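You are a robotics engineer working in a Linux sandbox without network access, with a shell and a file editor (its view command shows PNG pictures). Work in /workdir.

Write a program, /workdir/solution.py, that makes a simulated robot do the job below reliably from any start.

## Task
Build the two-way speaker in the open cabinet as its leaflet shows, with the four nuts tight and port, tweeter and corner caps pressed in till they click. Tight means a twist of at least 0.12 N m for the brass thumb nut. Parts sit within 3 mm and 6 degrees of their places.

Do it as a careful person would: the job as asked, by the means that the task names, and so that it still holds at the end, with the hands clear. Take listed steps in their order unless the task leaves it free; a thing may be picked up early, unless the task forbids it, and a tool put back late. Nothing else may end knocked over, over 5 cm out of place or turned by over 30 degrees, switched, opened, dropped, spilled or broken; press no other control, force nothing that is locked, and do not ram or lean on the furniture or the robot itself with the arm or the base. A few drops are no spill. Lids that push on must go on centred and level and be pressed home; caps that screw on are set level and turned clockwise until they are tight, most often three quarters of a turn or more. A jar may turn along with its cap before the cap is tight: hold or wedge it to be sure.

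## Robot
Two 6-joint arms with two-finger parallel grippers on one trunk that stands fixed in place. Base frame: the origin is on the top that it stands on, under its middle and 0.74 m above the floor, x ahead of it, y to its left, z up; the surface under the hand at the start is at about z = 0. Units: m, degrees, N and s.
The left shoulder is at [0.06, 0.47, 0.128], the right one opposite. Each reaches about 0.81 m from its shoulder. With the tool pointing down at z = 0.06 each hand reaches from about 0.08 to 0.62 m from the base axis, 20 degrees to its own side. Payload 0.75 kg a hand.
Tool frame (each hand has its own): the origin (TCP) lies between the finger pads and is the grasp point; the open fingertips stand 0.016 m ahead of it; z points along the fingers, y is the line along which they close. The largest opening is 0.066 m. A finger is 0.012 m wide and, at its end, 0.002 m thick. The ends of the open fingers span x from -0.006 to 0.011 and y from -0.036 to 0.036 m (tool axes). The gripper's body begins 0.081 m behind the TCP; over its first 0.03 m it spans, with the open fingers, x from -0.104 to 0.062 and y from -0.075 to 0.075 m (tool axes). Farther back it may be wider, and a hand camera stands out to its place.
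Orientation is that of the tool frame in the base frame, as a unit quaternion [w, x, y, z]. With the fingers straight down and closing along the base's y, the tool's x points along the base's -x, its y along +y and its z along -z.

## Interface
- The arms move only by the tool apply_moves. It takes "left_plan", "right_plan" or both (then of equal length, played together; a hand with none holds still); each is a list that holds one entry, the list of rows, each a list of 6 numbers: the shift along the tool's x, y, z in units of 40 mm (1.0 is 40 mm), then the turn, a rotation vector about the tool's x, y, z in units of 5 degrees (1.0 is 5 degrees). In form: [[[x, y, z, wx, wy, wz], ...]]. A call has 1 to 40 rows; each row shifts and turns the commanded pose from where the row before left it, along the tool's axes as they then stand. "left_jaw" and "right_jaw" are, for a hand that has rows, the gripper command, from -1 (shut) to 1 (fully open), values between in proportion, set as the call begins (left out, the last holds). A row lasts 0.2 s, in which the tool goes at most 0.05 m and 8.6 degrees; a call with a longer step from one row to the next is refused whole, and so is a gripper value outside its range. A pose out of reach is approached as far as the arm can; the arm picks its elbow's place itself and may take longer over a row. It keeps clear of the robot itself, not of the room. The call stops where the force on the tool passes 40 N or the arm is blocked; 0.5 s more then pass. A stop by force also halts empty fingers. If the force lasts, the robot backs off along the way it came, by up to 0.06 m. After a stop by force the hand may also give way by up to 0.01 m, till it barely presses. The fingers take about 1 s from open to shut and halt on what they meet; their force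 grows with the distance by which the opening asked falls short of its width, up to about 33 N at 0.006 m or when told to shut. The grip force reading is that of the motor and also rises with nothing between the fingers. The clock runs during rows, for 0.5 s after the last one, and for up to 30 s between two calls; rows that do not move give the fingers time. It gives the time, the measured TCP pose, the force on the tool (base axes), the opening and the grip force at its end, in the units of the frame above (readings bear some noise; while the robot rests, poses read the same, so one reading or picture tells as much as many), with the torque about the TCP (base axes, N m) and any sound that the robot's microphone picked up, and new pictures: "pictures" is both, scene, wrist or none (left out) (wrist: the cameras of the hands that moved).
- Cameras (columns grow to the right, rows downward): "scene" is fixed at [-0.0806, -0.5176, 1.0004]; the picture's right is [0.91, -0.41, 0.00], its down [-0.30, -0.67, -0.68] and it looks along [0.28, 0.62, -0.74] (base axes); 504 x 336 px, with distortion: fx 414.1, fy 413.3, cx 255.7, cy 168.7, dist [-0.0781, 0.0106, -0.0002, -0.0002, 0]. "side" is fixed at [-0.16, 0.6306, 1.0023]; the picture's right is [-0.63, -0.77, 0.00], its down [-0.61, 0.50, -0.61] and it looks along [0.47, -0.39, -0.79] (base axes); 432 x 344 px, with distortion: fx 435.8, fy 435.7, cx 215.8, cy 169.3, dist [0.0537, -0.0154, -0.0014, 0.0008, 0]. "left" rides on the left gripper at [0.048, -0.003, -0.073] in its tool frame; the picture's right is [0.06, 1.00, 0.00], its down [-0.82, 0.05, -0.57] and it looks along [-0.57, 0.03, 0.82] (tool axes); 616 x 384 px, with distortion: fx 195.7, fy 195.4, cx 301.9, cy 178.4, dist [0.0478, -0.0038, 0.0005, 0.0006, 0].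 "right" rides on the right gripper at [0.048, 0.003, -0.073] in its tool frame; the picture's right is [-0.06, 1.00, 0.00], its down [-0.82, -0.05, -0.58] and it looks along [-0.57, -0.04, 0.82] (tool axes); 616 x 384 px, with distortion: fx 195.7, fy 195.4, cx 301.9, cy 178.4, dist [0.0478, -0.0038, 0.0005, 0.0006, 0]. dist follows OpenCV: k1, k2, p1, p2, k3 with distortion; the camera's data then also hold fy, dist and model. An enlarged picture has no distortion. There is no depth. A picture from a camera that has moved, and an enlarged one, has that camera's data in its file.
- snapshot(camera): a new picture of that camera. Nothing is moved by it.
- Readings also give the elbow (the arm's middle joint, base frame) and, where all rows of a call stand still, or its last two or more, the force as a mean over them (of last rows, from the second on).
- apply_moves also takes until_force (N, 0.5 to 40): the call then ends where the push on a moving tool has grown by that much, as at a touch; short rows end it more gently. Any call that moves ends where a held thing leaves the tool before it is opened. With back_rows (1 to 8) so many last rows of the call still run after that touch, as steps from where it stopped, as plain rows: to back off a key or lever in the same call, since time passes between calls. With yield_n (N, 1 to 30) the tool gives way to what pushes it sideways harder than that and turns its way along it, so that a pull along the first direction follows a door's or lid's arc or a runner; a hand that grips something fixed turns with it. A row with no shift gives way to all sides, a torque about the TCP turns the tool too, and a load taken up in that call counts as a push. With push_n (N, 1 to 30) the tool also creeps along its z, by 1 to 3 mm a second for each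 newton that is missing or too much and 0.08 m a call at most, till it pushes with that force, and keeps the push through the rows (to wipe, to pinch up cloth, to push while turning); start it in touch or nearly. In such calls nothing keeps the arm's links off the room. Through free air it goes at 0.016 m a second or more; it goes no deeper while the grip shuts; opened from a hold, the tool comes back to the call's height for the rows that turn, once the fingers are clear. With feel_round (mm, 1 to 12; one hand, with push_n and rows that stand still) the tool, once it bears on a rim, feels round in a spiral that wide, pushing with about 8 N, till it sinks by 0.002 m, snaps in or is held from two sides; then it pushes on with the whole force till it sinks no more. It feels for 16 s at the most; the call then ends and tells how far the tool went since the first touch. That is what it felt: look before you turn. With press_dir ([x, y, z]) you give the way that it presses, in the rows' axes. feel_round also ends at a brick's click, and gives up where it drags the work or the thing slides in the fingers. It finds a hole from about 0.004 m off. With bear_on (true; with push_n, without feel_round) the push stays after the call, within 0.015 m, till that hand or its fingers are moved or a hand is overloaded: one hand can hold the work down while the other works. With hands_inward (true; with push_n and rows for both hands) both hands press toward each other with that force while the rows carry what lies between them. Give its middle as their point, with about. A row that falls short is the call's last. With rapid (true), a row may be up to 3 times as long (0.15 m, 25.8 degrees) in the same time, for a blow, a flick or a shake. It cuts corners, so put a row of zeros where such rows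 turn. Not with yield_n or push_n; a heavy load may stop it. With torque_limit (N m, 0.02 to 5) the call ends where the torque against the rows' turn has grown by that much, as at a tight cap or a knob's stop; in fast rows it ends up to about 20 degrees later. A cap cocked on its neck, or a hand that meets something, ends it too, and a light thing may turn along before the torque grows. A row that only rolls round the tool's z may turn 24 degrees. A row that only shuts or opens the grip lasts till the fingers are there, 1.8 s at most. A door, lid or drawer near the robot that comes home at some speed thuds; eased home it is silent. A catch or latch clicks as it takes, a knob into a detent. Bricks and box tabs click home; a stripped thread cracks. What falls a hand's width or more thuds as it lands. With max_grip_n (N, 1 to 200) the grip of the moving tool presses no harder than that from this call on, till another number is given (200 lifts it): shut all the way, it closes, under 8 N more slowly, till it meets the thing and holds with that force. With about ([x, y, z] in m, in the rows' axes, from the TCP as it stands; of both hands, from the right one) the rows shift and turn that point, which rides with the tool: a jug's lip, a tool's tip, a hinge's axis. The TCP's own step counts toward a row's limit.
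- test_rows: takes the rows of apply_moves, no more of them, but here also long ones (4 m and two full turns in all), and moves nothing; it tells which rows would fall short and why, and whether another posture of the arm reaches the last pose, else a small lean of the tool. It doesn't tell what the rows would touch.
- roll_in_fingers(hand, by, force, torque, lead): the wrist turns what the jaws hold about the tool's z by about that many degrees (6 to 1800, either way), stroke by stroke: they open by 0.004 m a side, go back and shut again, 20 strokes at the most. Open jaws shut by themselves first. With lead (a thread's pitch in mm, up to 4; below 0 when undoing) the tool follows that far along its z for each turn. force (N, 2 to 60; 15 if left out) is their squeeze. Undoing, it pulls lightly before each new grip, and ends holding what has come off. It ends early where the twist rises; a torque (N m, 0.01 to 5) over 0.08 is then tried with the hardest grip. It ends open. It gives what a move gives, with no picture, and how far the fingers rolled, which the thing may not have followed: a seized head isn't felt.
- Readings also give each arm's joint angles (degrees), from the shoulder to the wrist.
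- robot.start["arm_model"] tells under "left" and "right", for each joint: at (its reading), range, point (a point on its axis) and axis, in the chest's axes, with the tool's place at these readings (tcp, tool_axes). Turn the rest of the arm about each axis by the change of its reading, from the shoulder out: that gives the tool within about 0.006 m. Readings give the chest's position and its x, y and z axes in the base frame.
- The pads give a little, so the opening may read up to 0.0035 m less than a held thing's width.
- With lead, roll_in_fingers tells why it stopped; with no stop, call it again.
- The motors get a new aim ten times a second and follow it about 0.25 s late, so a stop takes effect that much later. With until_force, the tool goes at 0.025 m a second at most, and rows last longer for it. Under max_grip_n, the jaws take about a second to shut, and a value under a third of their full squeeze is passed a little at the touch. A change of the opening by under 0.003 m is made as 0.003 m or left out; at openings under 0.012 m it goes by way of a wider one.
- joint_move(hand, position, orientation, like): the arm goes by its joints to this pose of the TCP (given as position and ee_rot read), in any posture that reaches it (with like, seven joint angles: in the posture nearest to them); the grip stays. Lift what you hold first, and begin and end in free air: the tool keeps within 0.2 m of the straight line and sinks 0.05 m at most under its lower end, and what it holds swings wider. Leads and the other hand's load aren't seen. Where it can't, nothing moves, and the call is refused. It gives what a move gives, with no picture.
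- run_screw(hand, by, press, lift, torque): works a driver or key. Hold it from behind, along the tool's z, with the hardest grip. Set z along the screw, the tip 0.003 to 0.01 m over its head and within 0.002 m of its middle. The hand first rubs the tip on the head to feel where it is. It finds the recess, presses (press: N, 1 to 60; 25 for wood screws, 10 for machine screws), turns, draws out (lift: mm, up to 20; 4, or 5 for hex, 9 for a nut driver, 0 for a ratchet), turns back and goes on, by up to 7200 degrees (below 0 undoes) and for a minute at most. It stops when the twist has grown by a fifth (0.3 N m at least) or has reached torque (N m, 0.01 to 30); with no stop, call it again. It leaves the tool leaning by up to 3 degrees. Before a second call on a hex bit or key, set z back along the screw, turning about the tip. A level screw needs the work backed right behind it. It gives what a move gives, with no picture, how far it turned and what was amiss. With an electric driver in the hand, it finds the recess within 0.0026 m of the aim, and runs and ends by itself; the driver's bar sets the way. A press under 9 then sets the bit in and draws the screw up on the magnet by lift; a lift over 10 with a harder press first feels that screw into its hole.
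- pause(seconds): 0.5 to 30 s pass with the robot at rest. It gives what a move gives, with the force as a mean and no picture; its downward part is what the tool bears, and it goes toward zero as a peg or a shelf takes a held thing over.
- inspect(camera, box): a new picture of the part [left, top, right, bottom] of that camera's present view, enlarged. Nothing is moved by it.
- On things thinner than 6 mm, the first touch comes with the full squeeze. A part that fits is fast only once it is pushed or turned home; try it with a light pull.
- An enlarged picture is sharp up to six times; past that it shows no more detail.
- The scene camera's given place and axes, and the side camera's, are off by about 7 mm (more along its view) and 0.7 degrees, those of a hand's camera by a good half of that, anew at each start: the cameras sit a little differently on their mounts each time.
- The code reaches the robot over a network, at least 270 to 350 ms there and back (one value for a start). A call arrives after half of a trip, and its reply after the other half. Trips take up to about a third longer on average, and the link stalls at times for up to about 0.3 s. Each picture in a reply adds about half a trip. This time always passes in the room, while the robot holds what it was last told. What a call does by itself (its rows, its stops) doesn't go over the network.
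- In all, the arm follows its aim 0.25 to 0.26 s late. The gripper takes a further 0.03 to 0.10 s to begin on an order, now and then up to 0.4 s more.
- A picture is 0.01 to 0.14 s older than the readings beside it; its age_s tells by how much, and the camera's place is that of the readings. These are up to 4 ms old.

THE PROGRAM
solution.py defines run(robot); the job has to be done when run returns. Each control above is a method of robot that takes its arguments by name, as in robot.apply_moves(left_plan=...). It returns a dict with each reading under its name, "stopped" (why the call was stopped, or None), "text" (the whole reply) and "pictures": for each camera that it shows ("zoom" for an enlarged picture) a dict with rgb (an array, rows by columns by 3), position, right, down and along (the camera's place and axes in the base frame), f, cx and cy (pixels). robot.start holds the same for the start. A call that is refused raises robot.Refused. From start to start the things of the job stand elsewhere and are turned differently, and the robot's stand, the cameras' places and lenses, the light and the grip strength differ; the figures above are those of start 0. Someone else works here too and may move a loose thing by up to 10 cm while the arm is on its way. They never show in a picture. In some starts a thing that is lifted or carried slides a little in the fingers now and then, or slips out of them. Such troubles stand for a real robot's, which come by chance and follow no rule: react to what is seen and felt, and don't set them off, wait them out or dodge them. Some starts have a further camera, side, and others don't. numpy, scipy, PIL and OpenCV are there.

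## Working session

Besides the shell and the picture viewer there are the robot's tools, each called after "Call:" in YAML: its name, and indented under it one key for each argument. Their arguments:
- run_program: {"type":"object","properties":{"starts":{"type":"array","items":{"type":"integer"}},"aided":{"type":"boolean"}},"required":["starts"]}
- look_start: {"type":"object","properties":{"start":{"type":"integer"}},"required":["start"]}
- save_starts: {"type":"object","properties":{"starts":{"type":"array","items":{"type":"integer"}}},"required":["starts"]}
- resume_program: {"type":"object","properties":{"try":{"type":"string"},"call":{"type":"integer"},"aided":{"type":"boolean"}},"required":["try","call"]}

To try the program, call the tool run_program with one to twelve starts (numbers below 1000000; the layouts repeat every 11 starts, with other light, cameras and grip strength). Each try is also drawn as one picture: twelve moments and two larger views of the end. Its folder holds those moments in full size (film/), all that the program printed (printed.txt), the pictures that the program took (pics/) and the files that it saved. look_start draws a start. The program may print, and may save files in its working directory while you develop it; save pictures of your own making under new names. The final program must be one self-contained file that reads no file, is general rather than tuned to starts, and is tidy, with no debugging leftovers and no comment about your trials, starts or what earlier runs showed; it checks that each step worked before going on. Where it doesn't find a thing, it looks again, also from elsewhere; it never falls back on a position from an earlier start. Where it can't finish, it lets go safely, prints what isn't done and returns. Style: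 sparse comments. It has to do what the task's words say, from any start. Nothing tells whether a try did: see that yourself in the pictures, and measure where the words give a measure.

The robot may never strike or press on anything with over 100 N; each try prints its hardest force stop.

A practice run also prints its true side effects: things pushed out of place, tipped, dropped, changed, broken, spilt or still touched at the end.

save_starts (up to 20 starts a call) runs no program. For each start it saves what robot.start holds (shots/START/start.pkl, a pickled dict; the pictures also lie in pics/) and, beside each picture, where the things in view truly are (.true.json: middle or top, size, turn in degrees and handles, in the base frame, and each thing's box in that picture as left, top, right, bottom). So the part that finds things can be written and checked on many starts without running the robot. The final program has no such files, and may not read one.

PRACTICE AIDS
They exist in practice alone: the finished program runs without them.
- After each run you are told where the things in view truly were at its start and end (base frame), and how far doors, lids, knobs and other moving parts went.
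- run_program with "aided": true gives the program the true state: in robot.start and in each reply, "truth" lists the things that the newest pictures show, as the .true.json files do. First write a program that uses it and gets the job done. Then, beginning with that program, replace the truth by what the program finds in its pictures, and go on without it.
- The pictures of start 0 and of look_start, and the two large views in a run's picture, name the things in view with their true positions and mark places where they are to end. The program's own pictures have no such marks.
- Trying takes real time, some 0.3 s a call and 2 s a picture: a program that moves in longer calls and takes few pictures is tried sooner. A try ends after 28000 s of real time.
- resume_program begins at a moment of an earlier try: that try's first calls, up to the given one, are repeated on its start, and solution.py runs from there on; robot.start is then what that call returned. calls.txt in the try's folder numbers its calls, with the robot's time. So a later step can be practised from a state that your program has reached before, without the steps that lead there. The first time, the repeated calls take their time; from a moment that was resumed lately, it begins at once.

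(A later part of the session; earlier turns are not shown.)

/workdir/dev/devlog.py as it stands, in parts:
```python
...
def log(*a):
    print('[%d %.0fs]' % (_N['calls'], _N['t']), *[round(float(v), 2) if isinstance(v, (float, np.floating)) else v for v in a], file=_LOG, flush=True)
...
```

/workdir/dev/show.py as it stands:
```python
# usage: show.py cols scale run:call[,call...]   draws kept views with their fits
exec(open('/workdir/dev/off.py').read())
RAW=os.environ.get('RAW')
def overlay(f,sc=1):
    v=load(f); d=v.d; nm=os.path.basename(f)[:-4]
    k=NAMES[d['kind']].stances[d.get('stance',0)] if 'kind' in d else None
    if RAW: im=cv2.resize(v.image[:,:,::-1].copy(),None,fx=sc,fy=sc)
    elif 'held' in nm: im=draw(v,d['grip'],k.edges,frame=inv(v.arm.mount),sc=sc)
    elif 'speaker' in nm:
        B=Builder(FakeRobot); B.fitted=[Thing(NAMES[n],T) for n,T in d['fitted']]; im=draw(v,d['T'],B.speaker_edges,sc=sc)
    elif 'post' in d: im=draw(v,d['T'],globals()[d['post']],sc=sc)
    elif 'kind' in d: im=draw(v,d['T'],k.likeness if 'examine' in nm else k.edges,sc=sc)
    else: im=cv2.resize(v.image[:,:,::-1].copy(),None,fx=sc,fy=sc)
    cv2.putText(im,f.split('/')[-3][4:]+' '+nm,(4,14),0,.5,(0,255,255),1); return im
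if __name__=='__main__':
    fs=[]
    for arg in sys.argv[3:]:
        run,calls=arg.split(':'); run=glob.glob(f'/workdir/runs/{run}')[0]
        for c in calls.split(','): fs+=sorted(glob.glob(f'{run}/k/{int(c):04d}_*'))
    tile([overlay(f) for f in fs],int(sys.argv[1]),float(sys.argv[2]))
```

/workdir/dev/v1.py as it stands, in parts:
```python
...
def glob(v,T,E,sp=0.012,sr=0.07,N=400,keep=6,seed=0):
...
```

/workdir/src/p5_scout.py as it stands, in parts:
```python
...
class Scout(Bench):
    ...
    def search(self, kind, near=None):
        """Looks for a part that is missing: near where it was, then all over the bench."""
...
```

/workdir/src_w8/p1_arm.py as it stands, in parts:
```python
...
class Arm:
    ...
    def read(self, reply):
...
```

```bash
cd /workdir && python3 - <<'EOF'
import glob,re
n=0
for d in sorted(glob.glob('/workdir/runs/0[23][0368]_*')):
    try: L=open(d+'/log.txt').read().splitlines()
    except: continue
    n+=1; t0=None; last=''
    for i,l in enumerate(L):
        m=re.match(r'\[(\d+) (\d+)s\] +(.*)',l)
        if not m: continue
        if m[3].startswith('shut'): t0=int(m[2]); over=False
        if m[3].startswith(('speaker','watch')): over=True
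        if 'SETBACK' in l and ('slipped' in l or 'not where' in l or 'gone' in l):
            print(d[-11:],m[1],m[3][8:],'| over seat' if over else '| on the way', '|', next((x for x in L[i:] if re.search('identify|fallen|perched',x)),'')[:90])
print(n)
EOF
python3 dev/show.py 3 .95 036_start83:225,229,237,246,259,286
```

```text
023_start26 472 the washer slipped out of the fingers | on the way | [476 854s] identify washer [(2.91, array([ 242., -102.]))]
023_start26 507 the washer slipped out of the fingers | on the way | [511 917s] identify washer [(2.93, array([191.,  28.]))]
023_start27 69 the crossover slipped out of the fingers | on the way | [72 174s] identify crossover [(2.99, array([191.,  77.]))]
023_start28 230 the baffle slipped out of the fingers | on the way | [233 465s] identify baffle [(2.38, array([258., 343.]))]
023_start28 693 the thumb nut slipped out of the fingers | on the way | [696 1328s] identify thumb nut [(2.65, array([121.,  97.]))]
026_start50 261 the baffle slipped out of the fingers | on the way | [264 501s] identify baffle [(2.37, array([256., 343.]))]
028_start41 294 the tweeter slipped out of the fingers | on the way | [298 551s] identify tweeter [(2.87, array([ 537., -104.]))]
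028_start41 342 the tweeter slipped out of the fingers | on the way | [345 660s] identify tweeter []
028_start48 664 the thumb nut slipped out of the fingers | on the way | [669 1234s] identify thumb nut [(2.83, array([518.,  -8.]))]
28_start902 463 the washer slipped out of the fingers | on the way | [466 832s] identify washer [(2.88, array([346., 121.]))]
030_start61 293 the baffle slipped out of the fingers | on the way | [296 572s] identify baffle [(2.39, array([254., 342.]))]
030_start66 205 the baffle slipped out of the fingers | on the way | [208 420s] identify baffle [(2.45, array([385., 510.]))]
030_start66 277 the tweeter slipped out of the fingers | on the way | [280 558s] identify tweeter [(3.0, array([111.,  71.]))]
033_start77 385 the port slipped out of the fingers | on the way | [388 706s] identify port []
033_start78 439 the washer slipped out of the fingers | on the way | [442 811s] identify washer []
033_start80 100 the crossover slipped out of the fingers | on the way | [103 261s] identify crossover [(3.0, array([194., 357.]))]
033_start80 850 the thumb nut slipped out of the fingers | on the way | [854 1646s] identify thumb nut [(2.63, array([520., -83.]))]
033_start80 878 the thumb nut slipped out of the fingers | on the way | [882 1699s] identify thumb nut [(2.66, array([359.,   7.]))]
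036_start91 71 the crossover is not where it was in the fingers | on the way | [76 192s] identify crossover [(2.96, array([217., 260.]))]
036_start91 73 the crossover slipped out of the fingers | on the way | [76 192s] identify crossover [(2.96, array([217., 260.]))]
036_start92 68 the crossover slipped out of the fingers | on the way | [71 172s] identify crossover [(2.99, array([164., 249.]))]
036_start92 93 the crossover slipped out of the fingers | over seat | [96 218s] identify crossover []
67
```

View /tmp/m.png

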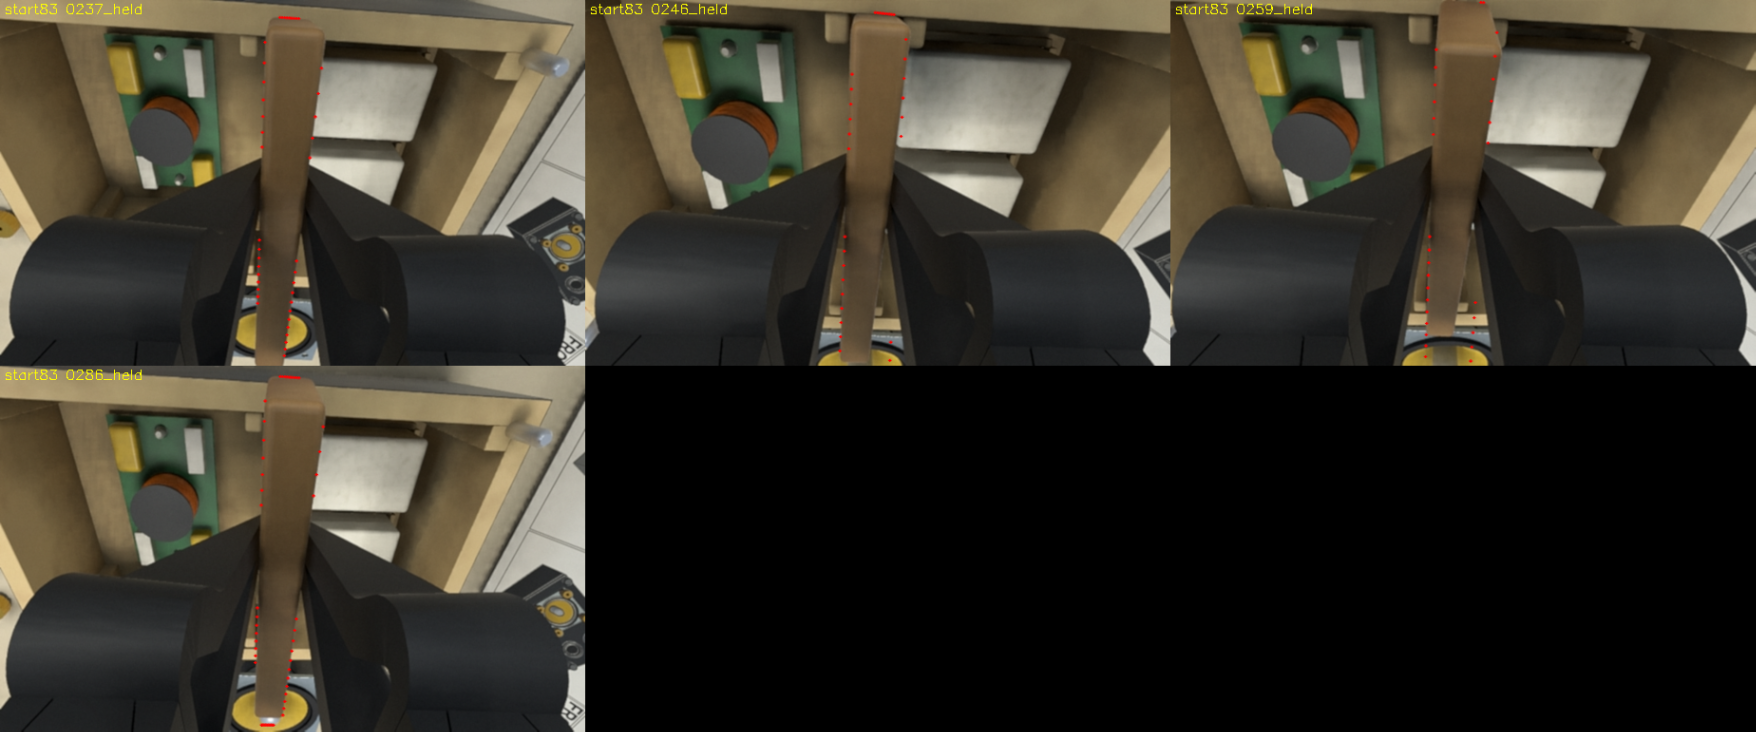

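```bash
cd /workdir && ls && wc -l src/*.py && cat src/p7_build.py
```

```text
__pycache__
build.sh
dev
pics
runs
shots
solution.py
src
src_w5
src_w6
src_w7
src_w8
start0
   101 src/p0_geo.py
   195 src/p1_arm.py
   197 src/p2_view.py
   321 src/p3_parts.py
   121 src/p3b_spots.py
   247 src/p4_bench.py
   316 src/p5_scout.py
   304 src/p6_hands.py
   377 src/p7_build.py
  2179 total


# ---------------------------------------------------------------- the job

class Seat:
    """A part's place in the cabinet's frame.

    The part starts to go in when it is entry above that place, and sinks by itself till it is rest above it.
    A part that snaps in has a ledge to press on: the opening of the fingers for that, and the ledge's height.
    The camera sees the place best with the hand moved by peek along its x."""

    def __init__(self, kind, T, entry, rest=0., lean=0., post=None, ledge=None, peek=0.):
        self.kind, self.T, self.entry, self.rest = kind, T, entry, rest
        self.lean, self.post, self.ledge, self.peek = lean, post, ledge, peek


def on_posts(kind, places, z, entry, **more):
    """Seats that are turned so that the fingers close square to the diagonal, where they have room."""
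    middle = np.mean(places, 0)
    poses = [flat(x, y, z, np.arctan2(np.sign(y - middle[1]), np.sign(x - middle[0]))) for x, y in places]
    return [Seat(kind, T, entry, peek=-10, **more) for T in poses]


SEATS = [Seat(BOARD, flat(0, -48, 13.4), 7.1),
         *(Seat(BLOCK, flat(26 * side, 60, 9, np.pi / 2), 5.6, lean=-7 * side * DEG) for side in (-1, 1)),
         Seat(BRACE, flat(0, 12, 48), 30.5, peek=10),
         Seat(BAFFLE, flat(0, 0, 80.4), 16.6),
         Seat(TWEETER, flat(*TWEETER_HOLE, 74.5), 14.3, rest=1.3, ledge=(39, 22.5)),
         Seat(PORT, flat(*PORT_HOLE, 49.3), 39.5, rest=1.3, ledge=(34, 48.1)),
         Seat(WOOFER, flat(*WOOFER_HOLE, 47.2), 18.8),
         *on_posts(WASHER, STUDS, 92.4, 15.6, post=stud_edges),
         *on_posts(NUT, STUDS, 97.4, 10.6, rest=4.3, post=stud_edges),
         *on_posts(CAP, PINS, 89.6, 7.4, rest=1.3, post=pin_edges, ledge=(0, 12.5))]
PROBES = np.array([(.3, 0, 0), (.3, 0, 0), (1.2, 0, 0), (-.9, 0, 0), (.3, 1, 0), (.3, -1, 0)])
STROKE = 150 * DEG
TIGHT = .22


def sits(off):
    return norm(off[:3]) < 3 and norm(off[3:]) < 5 * DEG


class Builder(Hands):
    def aim(self, seat, spin, height):
        """The left hand's pose that holds the part this high above its seat."""
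        lean = pose(UP * BLOCK.shape[1] * abs(np.sin(seat.lean)), turn(0, seat.lean))
        return self.cabinet.T @ shifted(seat.T, height * UP) @ lean @ flat(0, 0, 0, spin) @ inv(self.left.grip)

    def ways_in(self, seat):
        """The turns and the least lean of the fingers at which the left hand reaches a seat without stretching."""
        arm, kind, T = self.left, seat.kind, self.cabinet.T @ seat.T
        ends = T, shifted(T, UP * self.height_over(seat))
        for bend in (34 * DEG, 25 * DEG, 0):
            for pitch in np.array([0] if kind is NUT else [0, -8, -16, -24]) * DEG:
                spins = []
                for spin in kind.spins(np.pi):
                    poses = [Grasp(arm, spin, 0, pitch).tool(kind, end) for end in ends]
                    if self.strain(arm, poses) < np.inf and arm.joints(poses[1])[2] > bend:
                        spins.append(spin)
                if spins:
                    return [(spin, pitch) for spin in (spins if kind is BAFFLE else kind.turns())]
        raise Trouble(f"the place of the {kind.name} is out of reach")

    def height_over(self, seat):
        return max(self.cabinet.height + 10 - seat.T[2, 3], seat.entry + (18 if seat.post else 10))

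    @property
    def pitch(self):
        return self.seat_ways[0][1]

    def best_spin(self, seat, heights):
        def cost(spin):
            poses = [self.aim(seat, spin, height) for height in heights]
            camera = app(inv(self.cabinet.T) @ poses[0], (50, 0, 0))
            return self.strain(self.left, poses) + .5 * norm(camera[:2]) / 100

        spin = min(seat.kind.turns(np.pi), key=cost)
        if cost(spin) == np.inf:
            raise Setback(f"the place of the {seat.kind.name} is out of reach")
        return spin

    def sight_post(self, seat):
        """Takes the aim from the stud or pin itself."""
        arm, foot = self.left, self.cabinet.T @ flat(*seat.T[:2, 3])
        view = self.look(arm, app(foot, [(x, y, z) for x, y in outline(8.) for z in (90, 108)]))
        view.hide(arm.held.corners(view.tool @ arm.grip))
        found = locate([view], seat.post, foot, [1.2, 1.2, .05, 2e-4, 2e-4, 1e-3], 1)
        keep('post', view, T=found.T, post=seat.post.__name__)
        log('post', found.share, found.count, gap(foot, found.T)[:3])
        if found.share > .7 and found.count > 20:
            self.cabinet.T = shifted(self.cabinet.T, found.T[:3, 3] - foot[:3, 3])

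    def line_up(self, seat):
        """Looks at the part in the hand and at the speaker. Says whether the hand is still over the seat."""
        arm, before = self.left, self.cabinet.T
        self.check_held(arm)
        if tilt_of(pose(R=downward(0, self.pitch)) @ arm.grip) > 9 * DEG:
            raise Setback(f"the {seat.kind.name} hangs askew in the fingers")
        if seat.kind in (BAFFLE, WOOFER):
            if not self.follow_speaker() and self.scene_error is not None:
                self.scene_error = None
                self.find_speaker()
                return False
        elif not self.sight_speaker(arm):
            self.find_speaker()
            return False
        if seat.post:
            self.sight_post(seat)
        return norm(app(self.cabinet.T, seat.T[:3, 3]) - app(before, seat.T[:3, 3])) < 8

    def bring_over(self, seat):
        """Brings the held part over its seat. Returns the spin at which it is to go in."""
        arm, above = self.left, self.height_over(seat)
        for attempt in range(4):
            spin = self.best_spin(seat, (0, above))
            self.travel(arm, self.aim(seat, spin, above) @ pose((seat.peek, 0, 0)))
            if self.line_up(seat):
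                break
        else:
            raise Setback(f"the {seat.kind.name} could not be lined up with its place")
        if above > seat.entry + 25:
            arm.line(self.aim(seat, spin, above - 4), 4)
            arm.line(self.aim(seat, spin, seat.entry + 10), 9, rest=1)
            self.check_held(arm)
            before = self.cabinet.T
            seen = seat.kind not in (WOOFER, BRACE) and self.sight_speaker(arm)
            if seen and norm(gap(before, self.cabinet.T)[:2]) > 2.5:
                self.cabinet.T = before
        elif seat.post:
            arm.line(self.aim(seat, spin, seat.entry + 10), 6)
        return spin

    def lower(self, seat, spin, height, pace):
        """Lowers the part, which may touch. Returns how far above that height it stays."""
        arm, goal = self.left, self.aim(seat, spin, height)
        arm.line(goal, pace, rest=1, free=False)
        miss = (inv(self.cabinet.T) @ arm.tool @ arm.grip - inv(self.cabinet.T) @ goal @ arm.grip)[:3, 3]
        log('lower', height, miss, arm.reply['left_ft_force'], arm.opening)
        return miss[2]

    def start_in(self, seat, spin):
        """A part that misses its way in is held up or tipped in the fingers. A washer may tip and still be on."""
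        arm, grip = self.left, self.left.grip
        arm.settle(self.aim(seat, spin, seat.entry + 1), grip[:3, 3], .55 if seat.kind is WASHER else .8, 5, 3)
        for deep, lag in [(6, 3.2)] + [(13, 4.5)] * (seat.kind is BRACE):
            if self.lower(seat, spin, seat.entry - deep, 1.) > lag or not self.sight_held(arm):
                return False
            if tilt_of(inv(grip) @ arm.grip) > (17 if seat.kind is WASHER else 4) * DEG or gap(grip, arm.grip)[2] > 2:
                return False
        arm.grip = pose(arm.grip[:3, 3], grip[:3, :3])
        return True

    def sink(self, seat, spin, height):
        """Says whether the part goes down as far as it should by itself."""
        lag, end = 0, seat.rest - 2
        while height > end and lag < 4.5:
            height = max(height - 12, end)
            lag = self.lower(seat, spin, height, 2.5)
        return height + lag < seat.rest + 2.3

    def insert(self, seat, probes):
        arm = self.left
        for attempt in range(4):
            spin = self.bring_over(seat)
            probe = arm.tool[:3, :3] @ next(probes) * (.85 if seat.post else 1.2)
            self.cabinet.T = shifted(self.cabinet.T, probe)
            entered = self.start_in(seat, spin) and self.sink(seat, spin, seat.entry - 6)
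            self.cabinet.T = shifted(self.cabinet.T, -probe)
            if entered:
                return spin
            log('not in')
            arm.relax()
            arm.line(shifted(arm.tool, UP * (seat.T[2, 3] + seat.entry + 8 - (arm.tool @ arm.grip)[2, 3])), 4)
        raise Setback(f"the {seat.kind.name} would not go in")

    def clicked(self):
        return "snap" in self.left.sounds or "click" in self.left.sounds

    def press_home(self, seat, spin):
        """Sets the fingertips on top of the part, and presses harder and harder till there is a click."""
        arm, (opening, ledge) = self.left, seat.ledge
        tip = np.array([7.5 if self.pitch else PAD, 0, TIP])
        T = self.cabinet.T @ seat.T @ pose(UP * (ledge + seat.rest), downward(spin, self.pitch)) @ pose(-tip)
        arm.line(shifted(T, 8 * UP), 4)
        arm.jaws(opening)
        arm.settle(shifted(T, 2 * UP), tip, 1., 5, 3)
        arm.line(shifted(T, -UP), 1., rest=1, free=False)
        for _ in range(10):
            if self.clicked() or arm.press(5, 3, 1):
                break
            log('press', app(inv(self.cabinet.T), app(arm.tool, tip)) - UP * ledge, arm.reply['left_ft_force'], arm.opening)
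        arm.relax()
        arm.line(shifted(T, 6 * UP), 4)
        return self.clicked()

    def tighten(self, twists):
        """Turns a snug nut on in small steps. Says whether it is tight; None if it turns out to run freely.

        Past tight the fingers slide on it, and turning on then would wring them off it."""
        arm = self.left
        for step in range(12):
            arm.roll(5 * DEG, 6 * DEG)
            twists.append(arm.reply["left_moment"][2])
            borne = np.sum(np.array(twists) > .16)
            if step and (np.mean(twists[-2:]) > TIGHT or twists[-1] > TIGHT + .035 or borne > 5):
                log('tight', twists)
                return True
            if step and twists[-1] < .04 and max(twists[-min(step + 1, 3):]) > .15:
                log('slid', twists)
                return False
        log('not tight', twists)
        return None

    def centre_on_nut(self, seat, rise=0.):
        """Brings the open fingers round a nut on its stud, if they have strayed from it."""
        arm, goal = self.left, app(self.cabinet.T @ seat.T, (0, 0, 5.5 + TIP + rise))
        miss = arm.tool[:3, 3] - goal
        log('stroke', miss)
        if norm(miss[:2]) > 2 or abs(miss[2]) > 2.7:
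            arm.settle(pose(goal, downward(yaw_of(arm.tool @ pose(R=downward(0))))), within=1.2, drop=3, tries=2)

    def screw_on(self, seat, twists):
        """Runs the nut down stroke by stroke. Says whether it is tight. twists holds what it has borne so far."""
        arm = self.left
        arm.held, snug = None, bool(twists)
        for _ in range(16):
            if snug:
                tight, snug = self.tighten(twists), False
                if tight is not None:
                    return tight
            else:
                stopped = arm.roll(max(arm.q[5] + STROKE, DEG), 20 * DEG, torque_limit=.09)
                snug = bool(stopped) or arm.reply["left_moment"][2] > .14
            arm.jaws(NUT.width + 16)
            arm.roll(arm.q[5] - STROKE, 23 * DEG)
            self.centre_on_nut(seat)
            arm.jaws(0)
            if not self.grips(arm, NUT):
                break
        return False

    def seated_edges(self, seat, spin):
        """The edges of a part in its place, less those that the cabinet's walls hide."""
        T = seat.T @ flat(0, 0, 0, spin)

        def model(eye):
            edges = plain(seat.kind.edges)(eye)
            return edges if self.has(BAFFLE) else edges[covered(app(T, edges[:, :3]), app(T, eye), (57, 97), 80)]
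        return model

    def sight_seat(self, seat, spin):
        """Where the part has come to lie, seen from its place; None if it isn't seen near it."""
        guess = self.cabinet.T @ seat.T @ flat(0, 0, 0, spin)
        view = self.look(self.left, Thing(seat.kind, guess).corners(margin=5), 1)
        model, twist = self.seated_edges(seat, spin), .02 if seat.kind.period else .001
        seated, raised = (locate([view], model, guess, [1.5, 1.5, rise, .015 * rise, .015 * rise, twist])
                          for rise in (.05, 2))
        found = raised if raised.share > seated.share + .1 and raised.T[2, 3] > guess[2, 3] else seated
        log('seat both', seated.share, gap(guess, seated.T)[:3], raised.share, gap(guess, raised.T)[:3])
        keep('seat', view, T=found.T, kind=seat.kind.name, cab=self.cabinet.T, spin=spin)
        log('seat', seat.kind.name, found.share, found.count, gap(guess, found.T)[:3], gap(guess, found.T)[3:] / DEG)
        off = gap(guess, found.T)
        return off if found.share > .55 and norm(off[:2]) < 3 else None

    def inspect_seat(self, seat, spin):
        """Looks at a part that was let go: from where the hand is and, if it doesn't seem to sit, from elsewhere."""
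        arm, off = self.left, None
        for turned in (None, 0, 1.3):
            top = app(self.cabinet.T @ seat.T, UP * seat.kind.height)
            if turned is not None:
                T = self.vantage(arm, top, 140 + 1.5 * np.max(seat.kind.shape), arm.bearing(top) + turned)
                if T is None:
                    continue
                self.travel(arm, T)
            if self.sight_speaker(arm):
                off = self.sight_seat(seat, spin)
            else:
                self.find_speaker()
            if off is not None and (sits(off) or turned is not None):
                break
        return off

    def mount(self, seat, probes):
        arm, thing = self.left, self.left.held
        arm.sounds = ""
        spin, twists = self.insert(seat, probes), []
        for attempt in range(5):
            fast = seat.kind is not NUT or self.screw_on(seat, twists)
            if seat.kind is not NUT:
                arm.relax()
            opening = min(max(arm.opening, seat.kind.width - 2) + 9, FULL_OPENING)
            self.let_go(arm, opening)
            above = shifted(arm.tool, UP * HOVER)
            if seat.ledge and not self.clicked():
                fast = self.press_home(seat, spin)
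            arm.line(above, 8, rest=1, opening=opening)
            if seat.peek > 0:
                arm.line(above @ pose((seat.peek, 0, -10)), 8, rest=1)
            self.fitted.append(Thing(seat.kind, seat.T))
            self.cabinet.height = 110 if self.has(BAFFLE) else CABINET.height
            off = self.inspect_seat(seat, spin)
            if fast and off is not None and sits(off):
                return
            self.fitted.pop()
            log('NOT SEATED', fast)
            if off is None:
                break
            if norm(gap(arm.tool, above)) > 5:
                self.travel(arm, self.aim(seat, spin, HOVER))
            if seat.kind is NUT:
                if attempt == 4:
                    raise Trouble("a thumb nut would not go tight")
                self.centre_on_nut(seat, off[2])
                arm.jaws(0)
                continue
            arm.settle(self.aim(seat, spin, off[2]), drop=12, tries=2)
            arm.jaws(0)
            arm.held = thing
            if not (self.grips(arm, seat.kind) and self.sink(seat, spin, max(off[2], seat.rest))):
                break
        raise Setback(f"the {seat.kind.name} did not come to sit in its place")

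    def install(self, seat):
        probes = cycle(PROBES)
        for attempt in range(10):
            try:
                if attempt:
                    self.recover()
                    self.find_speaker()
                if seat.kind in (BAFFLE, WOOFER):
                    self.mark_speaker()
                self.seat_ways = self.ways_in(seat)
                self.fetch(seat.kind)
                return self.mount(seat, probes)
            except Setback as setback:
                log('SETBACK', setback)
                trouble = setback
        raise Trouble(str(trouble))

    def prepare(self):
        for attempt in range(3):
            try:
                self.find_cabinet()
                self.calibrate()
                self.mark_speaker()
                views = self.survey()
                if any(self.missing(kind) for kind in KIT if kind.height > 20):
                    self.survey((.3, .25), views)
                return
            except Setback as setback:
                log('SETBACK', setback)
                trouble = setback
        raise Trouble(str(trouble))

    def withdraw(self, arm):
        """Puts down whatever the hand holds, and takes it away."""
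        if arm.held and arm.opening > 3:
            self.set_down(arm)
        self.let_go(arm, min(arm.opening + 9, FULL_OPENING))
        self.park(arm)


def run(robot):
    builder, to_do = Builder(robot), list(SEATS)
    try:
        builder.prepare()
        while to_do:
            builder.install(to_do[0])
            del to_do[0]
        print("The speaker is built.")
    except (Trouble, robot.Refused, np.linalg.LinAlgError) as trouble:
        print(f"Stopped: {trouble}. Not fitted: {', '.join(seat.kind.name for seat in to_do)}.")
    for arm in (builder.left, builder.right):
        try:
            builder.withdraw(arm)
        except (Trouble, robot.Refused) as trouble:
            print(f"The {arm.side} hand is not clear: {trouble}.")
```

```bash
cd /workdir && cat src/p6_hands.py
```

```text
# ---------------------------------------------------------------- taking and putting down

PAD = 3.
HOVER = 32.
PITCHES = (0, -12, 12, -24, 24, -33, 33, -40, 40, -46, 46, -52)
SKEWS = (0, -12, 12, -24, 24)
BOXES = (BLOCK, BRACE)


def pad_point(kind):
    """The point between the fingertips that goes to the part's hold. A nut has to be on the wrist's axis."""
    return np.array([0 if kind is NUT else PAD, 0, TIP])


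def open_width(kind):
    return min(kind.width + (14 if kind.part is BLOCK else 10), FULL_OPENING)


def depth(kind):
    """How far the fingertips go down beside the part."""
    return kind.height - kind.hold[2, 3] if kind is not BAFFLE else 7


def hover(kind):
    return max(HOVER, depth(kind) + 12)


def backed(T, by):
    return shifted(T, -by * T[:3, 2])


class Grasp:
    """A way to take a part: the turn about its upright, a skew of the fingers, and their lean forward and sideways."""

    def __init__(self, arm, spin, skew=0., pitch=0., cant=0.):
        self.arm, self.spin, self.skew, self.pitch, self.cant = arm, spin, skew, pitch, cant
        self.cost, self.room = 0., 0.

    def tool(self, kind, T):
        spin, sideways = flat(0, 0, 0, self.spin), abs(np.sin(self.cant))
        hold = kind.hold @ spin if kind.period > np.pi else spin @ kind.hold
        hold = T @ hold @ pose(-UP * sideways * kind.width / 2)
        R = hold[:3, :3] @ downward(self.skew, self.pitch) @ turn(0, self.cant)
        dip = max(np.sin(self.pitch) * (pad_point(kind)[0] - edge) for edge in (-1.8, 8.2))
        dip += sideways * open_width(kind) / 2
        floor = T[2, 3] + .5 if perched(T) else 0
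        return pose(hold[:3, 3] + max(floor + 1.2 + dip - hold[2, 3], 0) * UP - R @ pad_point(kind), R)

    def grip(self, kind, T):
        """How the part will sit in the hand once the fingers have shut and turned its flat faces square to them."""
        tool, pad = self.arm.tool, pad_point(kind)
        if kind.part in BOXES and (self.skew or self.cant):
            tool = pose(app(tool, pad), Grasp(self.arm, self.spin, 0, self.pitch).tool(kind, T)[:3, :3]) @ pose(-pad)
        grip = inv(tool) @ T @ flat(0, 0, 0, self.spin * (kind.period <= np.pi))
        return shifted(grip, [0, -app(grip, kind.hold[:3, 3])[1], 0])


class Hands(Scout):
    def strain(self, arm, poses):
        """How awkward these poses are for the arm; infinite if it can't take one of them."""
        if not all(arm.reaches(T, 2 * DEG) for T in poses):
            return np.inf
        q = arm.joints(poses[0])
        return abs(q[5]) + abs(q[3]) + 4 * max(50 * DEG - q[2], 0) + 4 * max(25 * DEG - q[4], 0)

    def neighbours(self, thing):
        """What the hand has to keep off when it takes this part."""
        others = [other for other in self.things if other is not thing]
        if not perched(thing.T):
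            return others
        posts = [Thing(Kind("post", 3., height), flat(*at))
                 for places, height in ((PINS, 97), (STUDS, 108)) for at in places]
        posts += [Thing(Kind("plug", 10., 103), flat(*WOOFER_HOLE))] * self.has(WOOFER)
        around = [Thing(other.kind, self.cabinet.T @ other.T)
                  for other in posts + self.fitted if other.kind is not BAFFLE]
        return others[1:] + [other for other in around if other.distance(app(thing.T, 2 * UP)) > 0]

    def hand_room(self, T, opening, things):
        points = hand_points(opening, np.clip((np.pi - tilt_of(T)) / DEG * 2 - 48, 0, 26))
        swept = np.array([app(backed(T, by), points) for by in (0, 12, HOVER)])
        near = [thing for thing in things if thing.distance(T[:3, 3]) < 230]
        body = swept[0, points[:, 2] < -30]
        return min(self.room(swept, near).min(), self.room(body, self.rests).min(), body[:, 2].min())

    def clutter(self, view):
        """Where an overview shows neither bare bench nor a part of the kit, with a margin."""
        mask = (abs(shades(view.blurred(1.6)) - view.arm.table)[..., 1:] > (.08, .13)).any(-1).astype(np.uint8)
        for thing in self.things + self.traces:
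            pixels = view.project(app(inv(view.eye), thing.corners(margin=5)))
            cv2.fillConvexPoly(mask, cv2.convexHull(np.clip(pixels, -9999, 9999).astype(np.int32)), 0)
        return cv2.dilate(cv2.erode(mask, np.ones((3, 3))), np.ones((17, 17)))

    def best_grasp(self, thing, grasps):
        kind, others, view = thing.kind, self.neighbours(thing), thing.view
        clutter = None if view is None or kind is BAFFLE else self.clutter(view)
        for grasp in grasps:
            T = grasp.tool(kind, thing.T)
            grasp.cost = self.strain(grasp.arm, [T, shifted(T, 7 * UP), backed(T, hover(kind))])
            if grasp.cost == np.inf:
                continue
            widths = [open_width(kind)] + [kind.width] * perched(thing.T)
            grasp.room = min(self.hand_room(T, width, others) for width in widths)
            grasp.cost += 1.2 * max(7 - grasp.room, 0) + (abs(grasp.pitch) / 8 + abs(grasp.cant) / 5) / DEG
            grasp.cost += abs(grasp.skew) / (6 if kind.part in BOXES else 60) / DEG
            grasp.cost += 5 * sum(norm(rotvec(R.T @ T[:3, :3])) < .5 for R in thing.failed)
            if clutter is not None:
                fingers = app(T, hand_points(open_width(kind)))
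                X = app(inv(view.eye), fingers[fingers[:, 2] < OTHER_KIT.height])
                x, y = view.project(X[view.shows(X)]).astype(int).T
                grasp.cost += .35 * clutter[y, x].sum()
        return min((grasp for grasp in grasps if grasp.cost < np.inf), key=lambda grasp: grasp.cost, default=None)

    def useful_grasp(self, thing, room):
        """A grasp with which the left hand can take the part to its seat or, if it has fallen over, tip it up."""
        kind, ways = thing.kind, self.seat_ways
        if kind.righted:
            tip = tilt_of(kind.body @ inv(kind.righted.body))
            ways = [(spin, tip / 2 - 7 * DEG) for spin in kind.turns()]
            ways += [(np.pi, -tip / 2 - 7 * DEG)] * (kind.period > np.pi)
        grasp = self.best_grasp(thing, [Grasp(self.left, spin, 0, pitch) for spin, pitch in ways])
        return grasp if grasp and grasp.room > room and len(thing.failed) < 2 else None

    def any_grasp(self, thing):
        kind = thing.kind
        boxy = kind.part in BOXES
        skews = SKEWS if boxy else range(-90, 90, 15) if kind in (BOARD, WOOFER) else (0,)
        for cants in ((0,), SKEWS):
            grasp = self.best_grasp(thing, [Grasp(arm, spin, skew * DEG, pitch * DEG, cant * DEG)
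                                            for arm in (self.left, self.right) for spin in kind.spins()
                                            for skew in skews for pitch in PITCHES for cant in cants])
            if not boxy or grasp and grasp.room > 1:
                break
        if grasp is None or grasp.room < -6:
            raise Trouble(f"the {kind.name} is out of reach")
        return grasp

    def take(self, thing, grasp):
        """Picks a part up. Says whether the hand holds it."""
        arm, kind = grasp.arm, thing.kind
        self.use(arm)
        self.travel(arm, backed(grasp.tool(kind, thing.T), hover(kind)), opening=open_width(kind))
        before = thing.T
        if not self.sight(arm, thing):
            self.things.remove(thing)
            self.search(kind.part, thing.T[:3, 3])
            return False
        if norm(thing.T[:2, 3] - before[:2, 3]) > 5:
            return False
        T = grasp.tool(kind, thing.T)
        arm.line(backed(T, depth(kind) + 6), 8, rest=1)
        miss = arm.settle(T, pad_point(kind), 1., min(depth(kind) + 1, 6), 3)
        high = (app(arm.tool, pad_point(kind)) - app(T, pad_point(kind)))[2]
        log('take', kind.name, arm.side, 'spin', grasp.spin / DEG, 'pitch', grasp.pitch / DEG, 'skew', grasp.skew / DEG, 'cant', grasp.cant / DEG, 'room', grasp.room, 'miss', miss, 'high', high)
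        if miss > 3.5 or high > 2.5:
            thing.failed.append(T[:3, :3])
            arm.line(backed(T, hover(kind)))
            return False
        arm.grip = grasp.grip(kind, thing.T)
        thing.T = thing.T @ flat(0, 0, 0, grasp.spin * (kind.period <= np.pi))
        arm.jaws(0)
        log('shut', arm.opening, arm.reply[arm.side + '_finger_force'])
        if self.grips(arm, kind):
            arm.held = thing
            self.things.remove(thing)
            arm.line(shifted(arm.tool, 7 * UP), 4)
            self.edge_away(arm)
            arm.line(self.raised(arm, arm.tool, arm.tool[2, 3] + 22), 10, rest=1)
            if self.grips(arm, kind) and (self.sight_held(arm, 2.) or grasp.cant):
                return True
            arm.line(shifted(T, UP), 6)
            self.things.append(thing)
            arm.held = None
        thing.failed.append(T[:3, :3])
        thing.examined = False
        arm.jaws(open_width(kind))
        arm.line(backed(T, hover(kind)))
        return False

    def edge_away(self, arm):
        """Moves a part that has just left the ground away from a fixture on which it would catch going up."""
        if self.room(arm.held.corners(arm.tool @ arm.grip), []).min() < 3:
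            goals = [shifted(arm.tool, length * turn(2, angle * DEG)[:, 0] + 2 * UP)
                     for length in (0, 8, 16, 24) for angle in range(0, 360, 30)]
            arm.line(max(goals, key=lambda T: arm.reaches(T) * 99 + min(self.clearance(arm, [T]), 5)), 5)

    def grips(self, arm, kind):
        return -(12 if kind.part is BLOCK else 5) < arm.opening - kind.width < 2.5

    def sight_held(self, arm, doubt=1.):
        """Measures how the part sits in the fingers. It may have slid, or swung about the line between them."""
        thing, frames = arm.held, [inv(arm.mount)]
        model = plain(thing.kind.edges)
        view = self.look(arm, thing.corners(arm.tool @ arm.grip, 2 * doubt), 1)
        spread = np.array([.8, .8, .5, .025, .025, .012 if thing.kind.period else .001]) * doubt
        found = fit([view], model, arm.grip, spread, 1.5 * doubt, frames)
        if found.share < .7:
            pivot = np.array([PAD, 0, TIP - depth(thing.kind) / 3])
            swings = [pose(pivot, turn(1, angle * DEG)) @ pose(-pivot) for angle in (0, -10, 10, -22, 22, -36, 36)]
            others = [locate([view], model, swing @ arm.grip, np.maximum(spread, [3, 3, 3, .05, .05, 0]), 2, frames)
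                      for swing in swings]
            other = max(others, key=lambda entry: entry.share * (entry.count > 15))
            found = other if other.share > found.share + .1 and other.count > 15 else found
        keep('held', view, grip=found.T, guess=arm.grip, kind=thing.kind.name, stance=thing.kind.part.stances.index(thing.kind))
        log('held', thing.kind.name, found.share, found.count, gap(arm.grip, found.T)[:3], gap(arm.grip, found.T)[3:] / DEG)
        if found.share > .5:
            arm.grip = found.T
        return found.share > .5

    def check_held(self, arm):
        if not (self.grips(arm, arm.held.kind) and self.sight_held(arm)):
            raise Setback(f"the {arm.held.kind.name} is not where it was in the fingers")

    def let_go(self, arm, opening):
        arm.jaws(opening)
        arm.held = None

    def free_place(self, arm):
        """A place for the held part from which the left hand can take it as it needs to."""
        thing, kind = arm.held, arm.held.kind
        grid = lattice((110, -90), (500, 530 - np.max(kind.shape)), 20).reshape(-1, 3)
        foot = np.array([(x, y, 4) for scale in (1, .5) for x, y in outline(np.multiply(kind.shape, scale), count=24)])
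        away = norm(grid - thing.T[:3, 3])
        far = np.maximum(norm(grid[:, :2] - self.left.shoulder[:2]) - 460, 0) / 25 + away / 300
        far += np.maximum(norm(grid[:, :2] - arm.shoulder[:2]) - 560, 0) / 25 + 6 * (away < 60) * bool(thing.failed)
        unfit = thing.failed or perched(thing.T) or kind.part in self.upset and kind.part.stances[1:]
        places = [] if unfit else [(0, thing.T)]
        for yaw in np.arange(0, 360, 30) * DEG:
            room = self.room(grid[:, None] + app(flat(0, 0, 0, yaw), foot), self.things + self.rests).min(1)
            cost = far + np.maximum(35 - np.minimum(room, self.cabinet.distance(grid + 4 * UP) - 70), 0) / 3
            places += [(cost[k], flat(*grid[k, :2], 0, yaw)) for k in np.flatnonzero(room > 6)]
        best, weighed = (np.inf, None), 0
        for cost, T in sorted(places, key=lambda place: place[0])[:3000]:
            tool = T @ inv(arm.grip)
            if cost < best[0]:
                cost += self.strain(arm, [tool, shifted(tool, 25 * UP)])
            if cost < best[0]:
                cost += 2 * max(8 - self.hand_room(tool, open_width(kind), self.things), 0)
            if cost < best[0]:
                extra = self.regrasp_cost(kind, T)
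                weighed += extra < 100
                best = min(best, (cost + extra, T), key=lambda place: place[0])
            if kind.righted and weighed > 50:
                break
        if best[1] is None:
            raise Trouble("there is no free place on the bench")
        return best[1]

    def regrasp_cost(self, kind, T):
        """How hard it is to take a part up from there. One that lies on its side may roll a little first."""
        grasp = self.useful_grasp(Thing(kind, T), 4)
        if not grasp or not kind.righted:
            return 0 if grasp else 100
        rolled = [self.useful_grasp(Thing(kind, T @ flat(0, 9 * side, 0, .1 * side)), 2.5) for side in (-1, 1)]
        return grasp.cost + max(14 - grasp.room, 0) / 2 + 8 * rolled.count(None)

    def set_down(self, arm):
        thing, T = arm.held, self.free_place(arm)
        self.travel(arm, shifted(T, 22 * UP) @ inv(arm.grip))
        self.sight_held(arm)
        if arm.opening < 3:
            raise Setback(f"the {thing.kind.name} is gone from the fingers")
        arm.line(shifted(T, 4 * UP) @ inv(arm.grip), 6)
        arm.line(shifted(T, -.7 * UP) @ inv(arm.grip), 1.5)
        rest = arm.tool @ arm.grip
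        log('set down', thing.kind.name, rest[:3, 3])
        self.let_go(arm, max(open_width(thing.kind), arm.opening + 11))
        self.things.append(Thing(thing.kind, pose((*rest[:2, 3], T[2, 3]), T[:3, :3])))
        arm.line(backed(arm.tool, hover(thing.kind)), 10)

    def recover(self):
        """Empties the hands after a setback, and looks for what has fallen."""
        for arm in (self.left, self.right):
            thing = arm.held
            arm.jaws(0 if thing else arm.opening)
            if thing and arm.opening > 3:
                self.set_down(arm)
            elif thing:
                arm.held = None
                self.search(thing.kind.part, arm.tool[:3, 3])

    def fetch(self, kind):
        """Gets a part of this kind into the left hand, held in one of the ways that reach its seat."""
        for attempt in range(18):
            if not self.loose(kind):
                self.search(kind)
            thing = min(self.loose(kind),
                        key=lambda thing: (not perched(thing.T), norm(thing.T[:3, 3] - self.left.shoulder)))
            if kind in self.upset and kind.stances[1:] and not (thing.examined or self.examine(thing)):
                self.search(kind, thing.T[:3, 3])
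                continue
            useful = self.useful_grasp(thing, 2.5)
            grasp = useful or self.any_grasp(thing)
            arm, stance = grasp.arm, thing.kind
            if not self.take(thing, grasp):
                continue
            square = arm is self.left and not (grasp.skew or grasp.cant)
            if not stance.righted and square and (grasp.spin, grasp.pitch) in self.seat_ways:
                return
            if useful:
                arm.grip = arm.grip @ stance.body @ inv(stance.righted.body)
                arm.held = Thing(stance.righted, thing.T)
            self.set_down(arm)
        raise Trouble(f"the {kind.name} could not be picked up")
```

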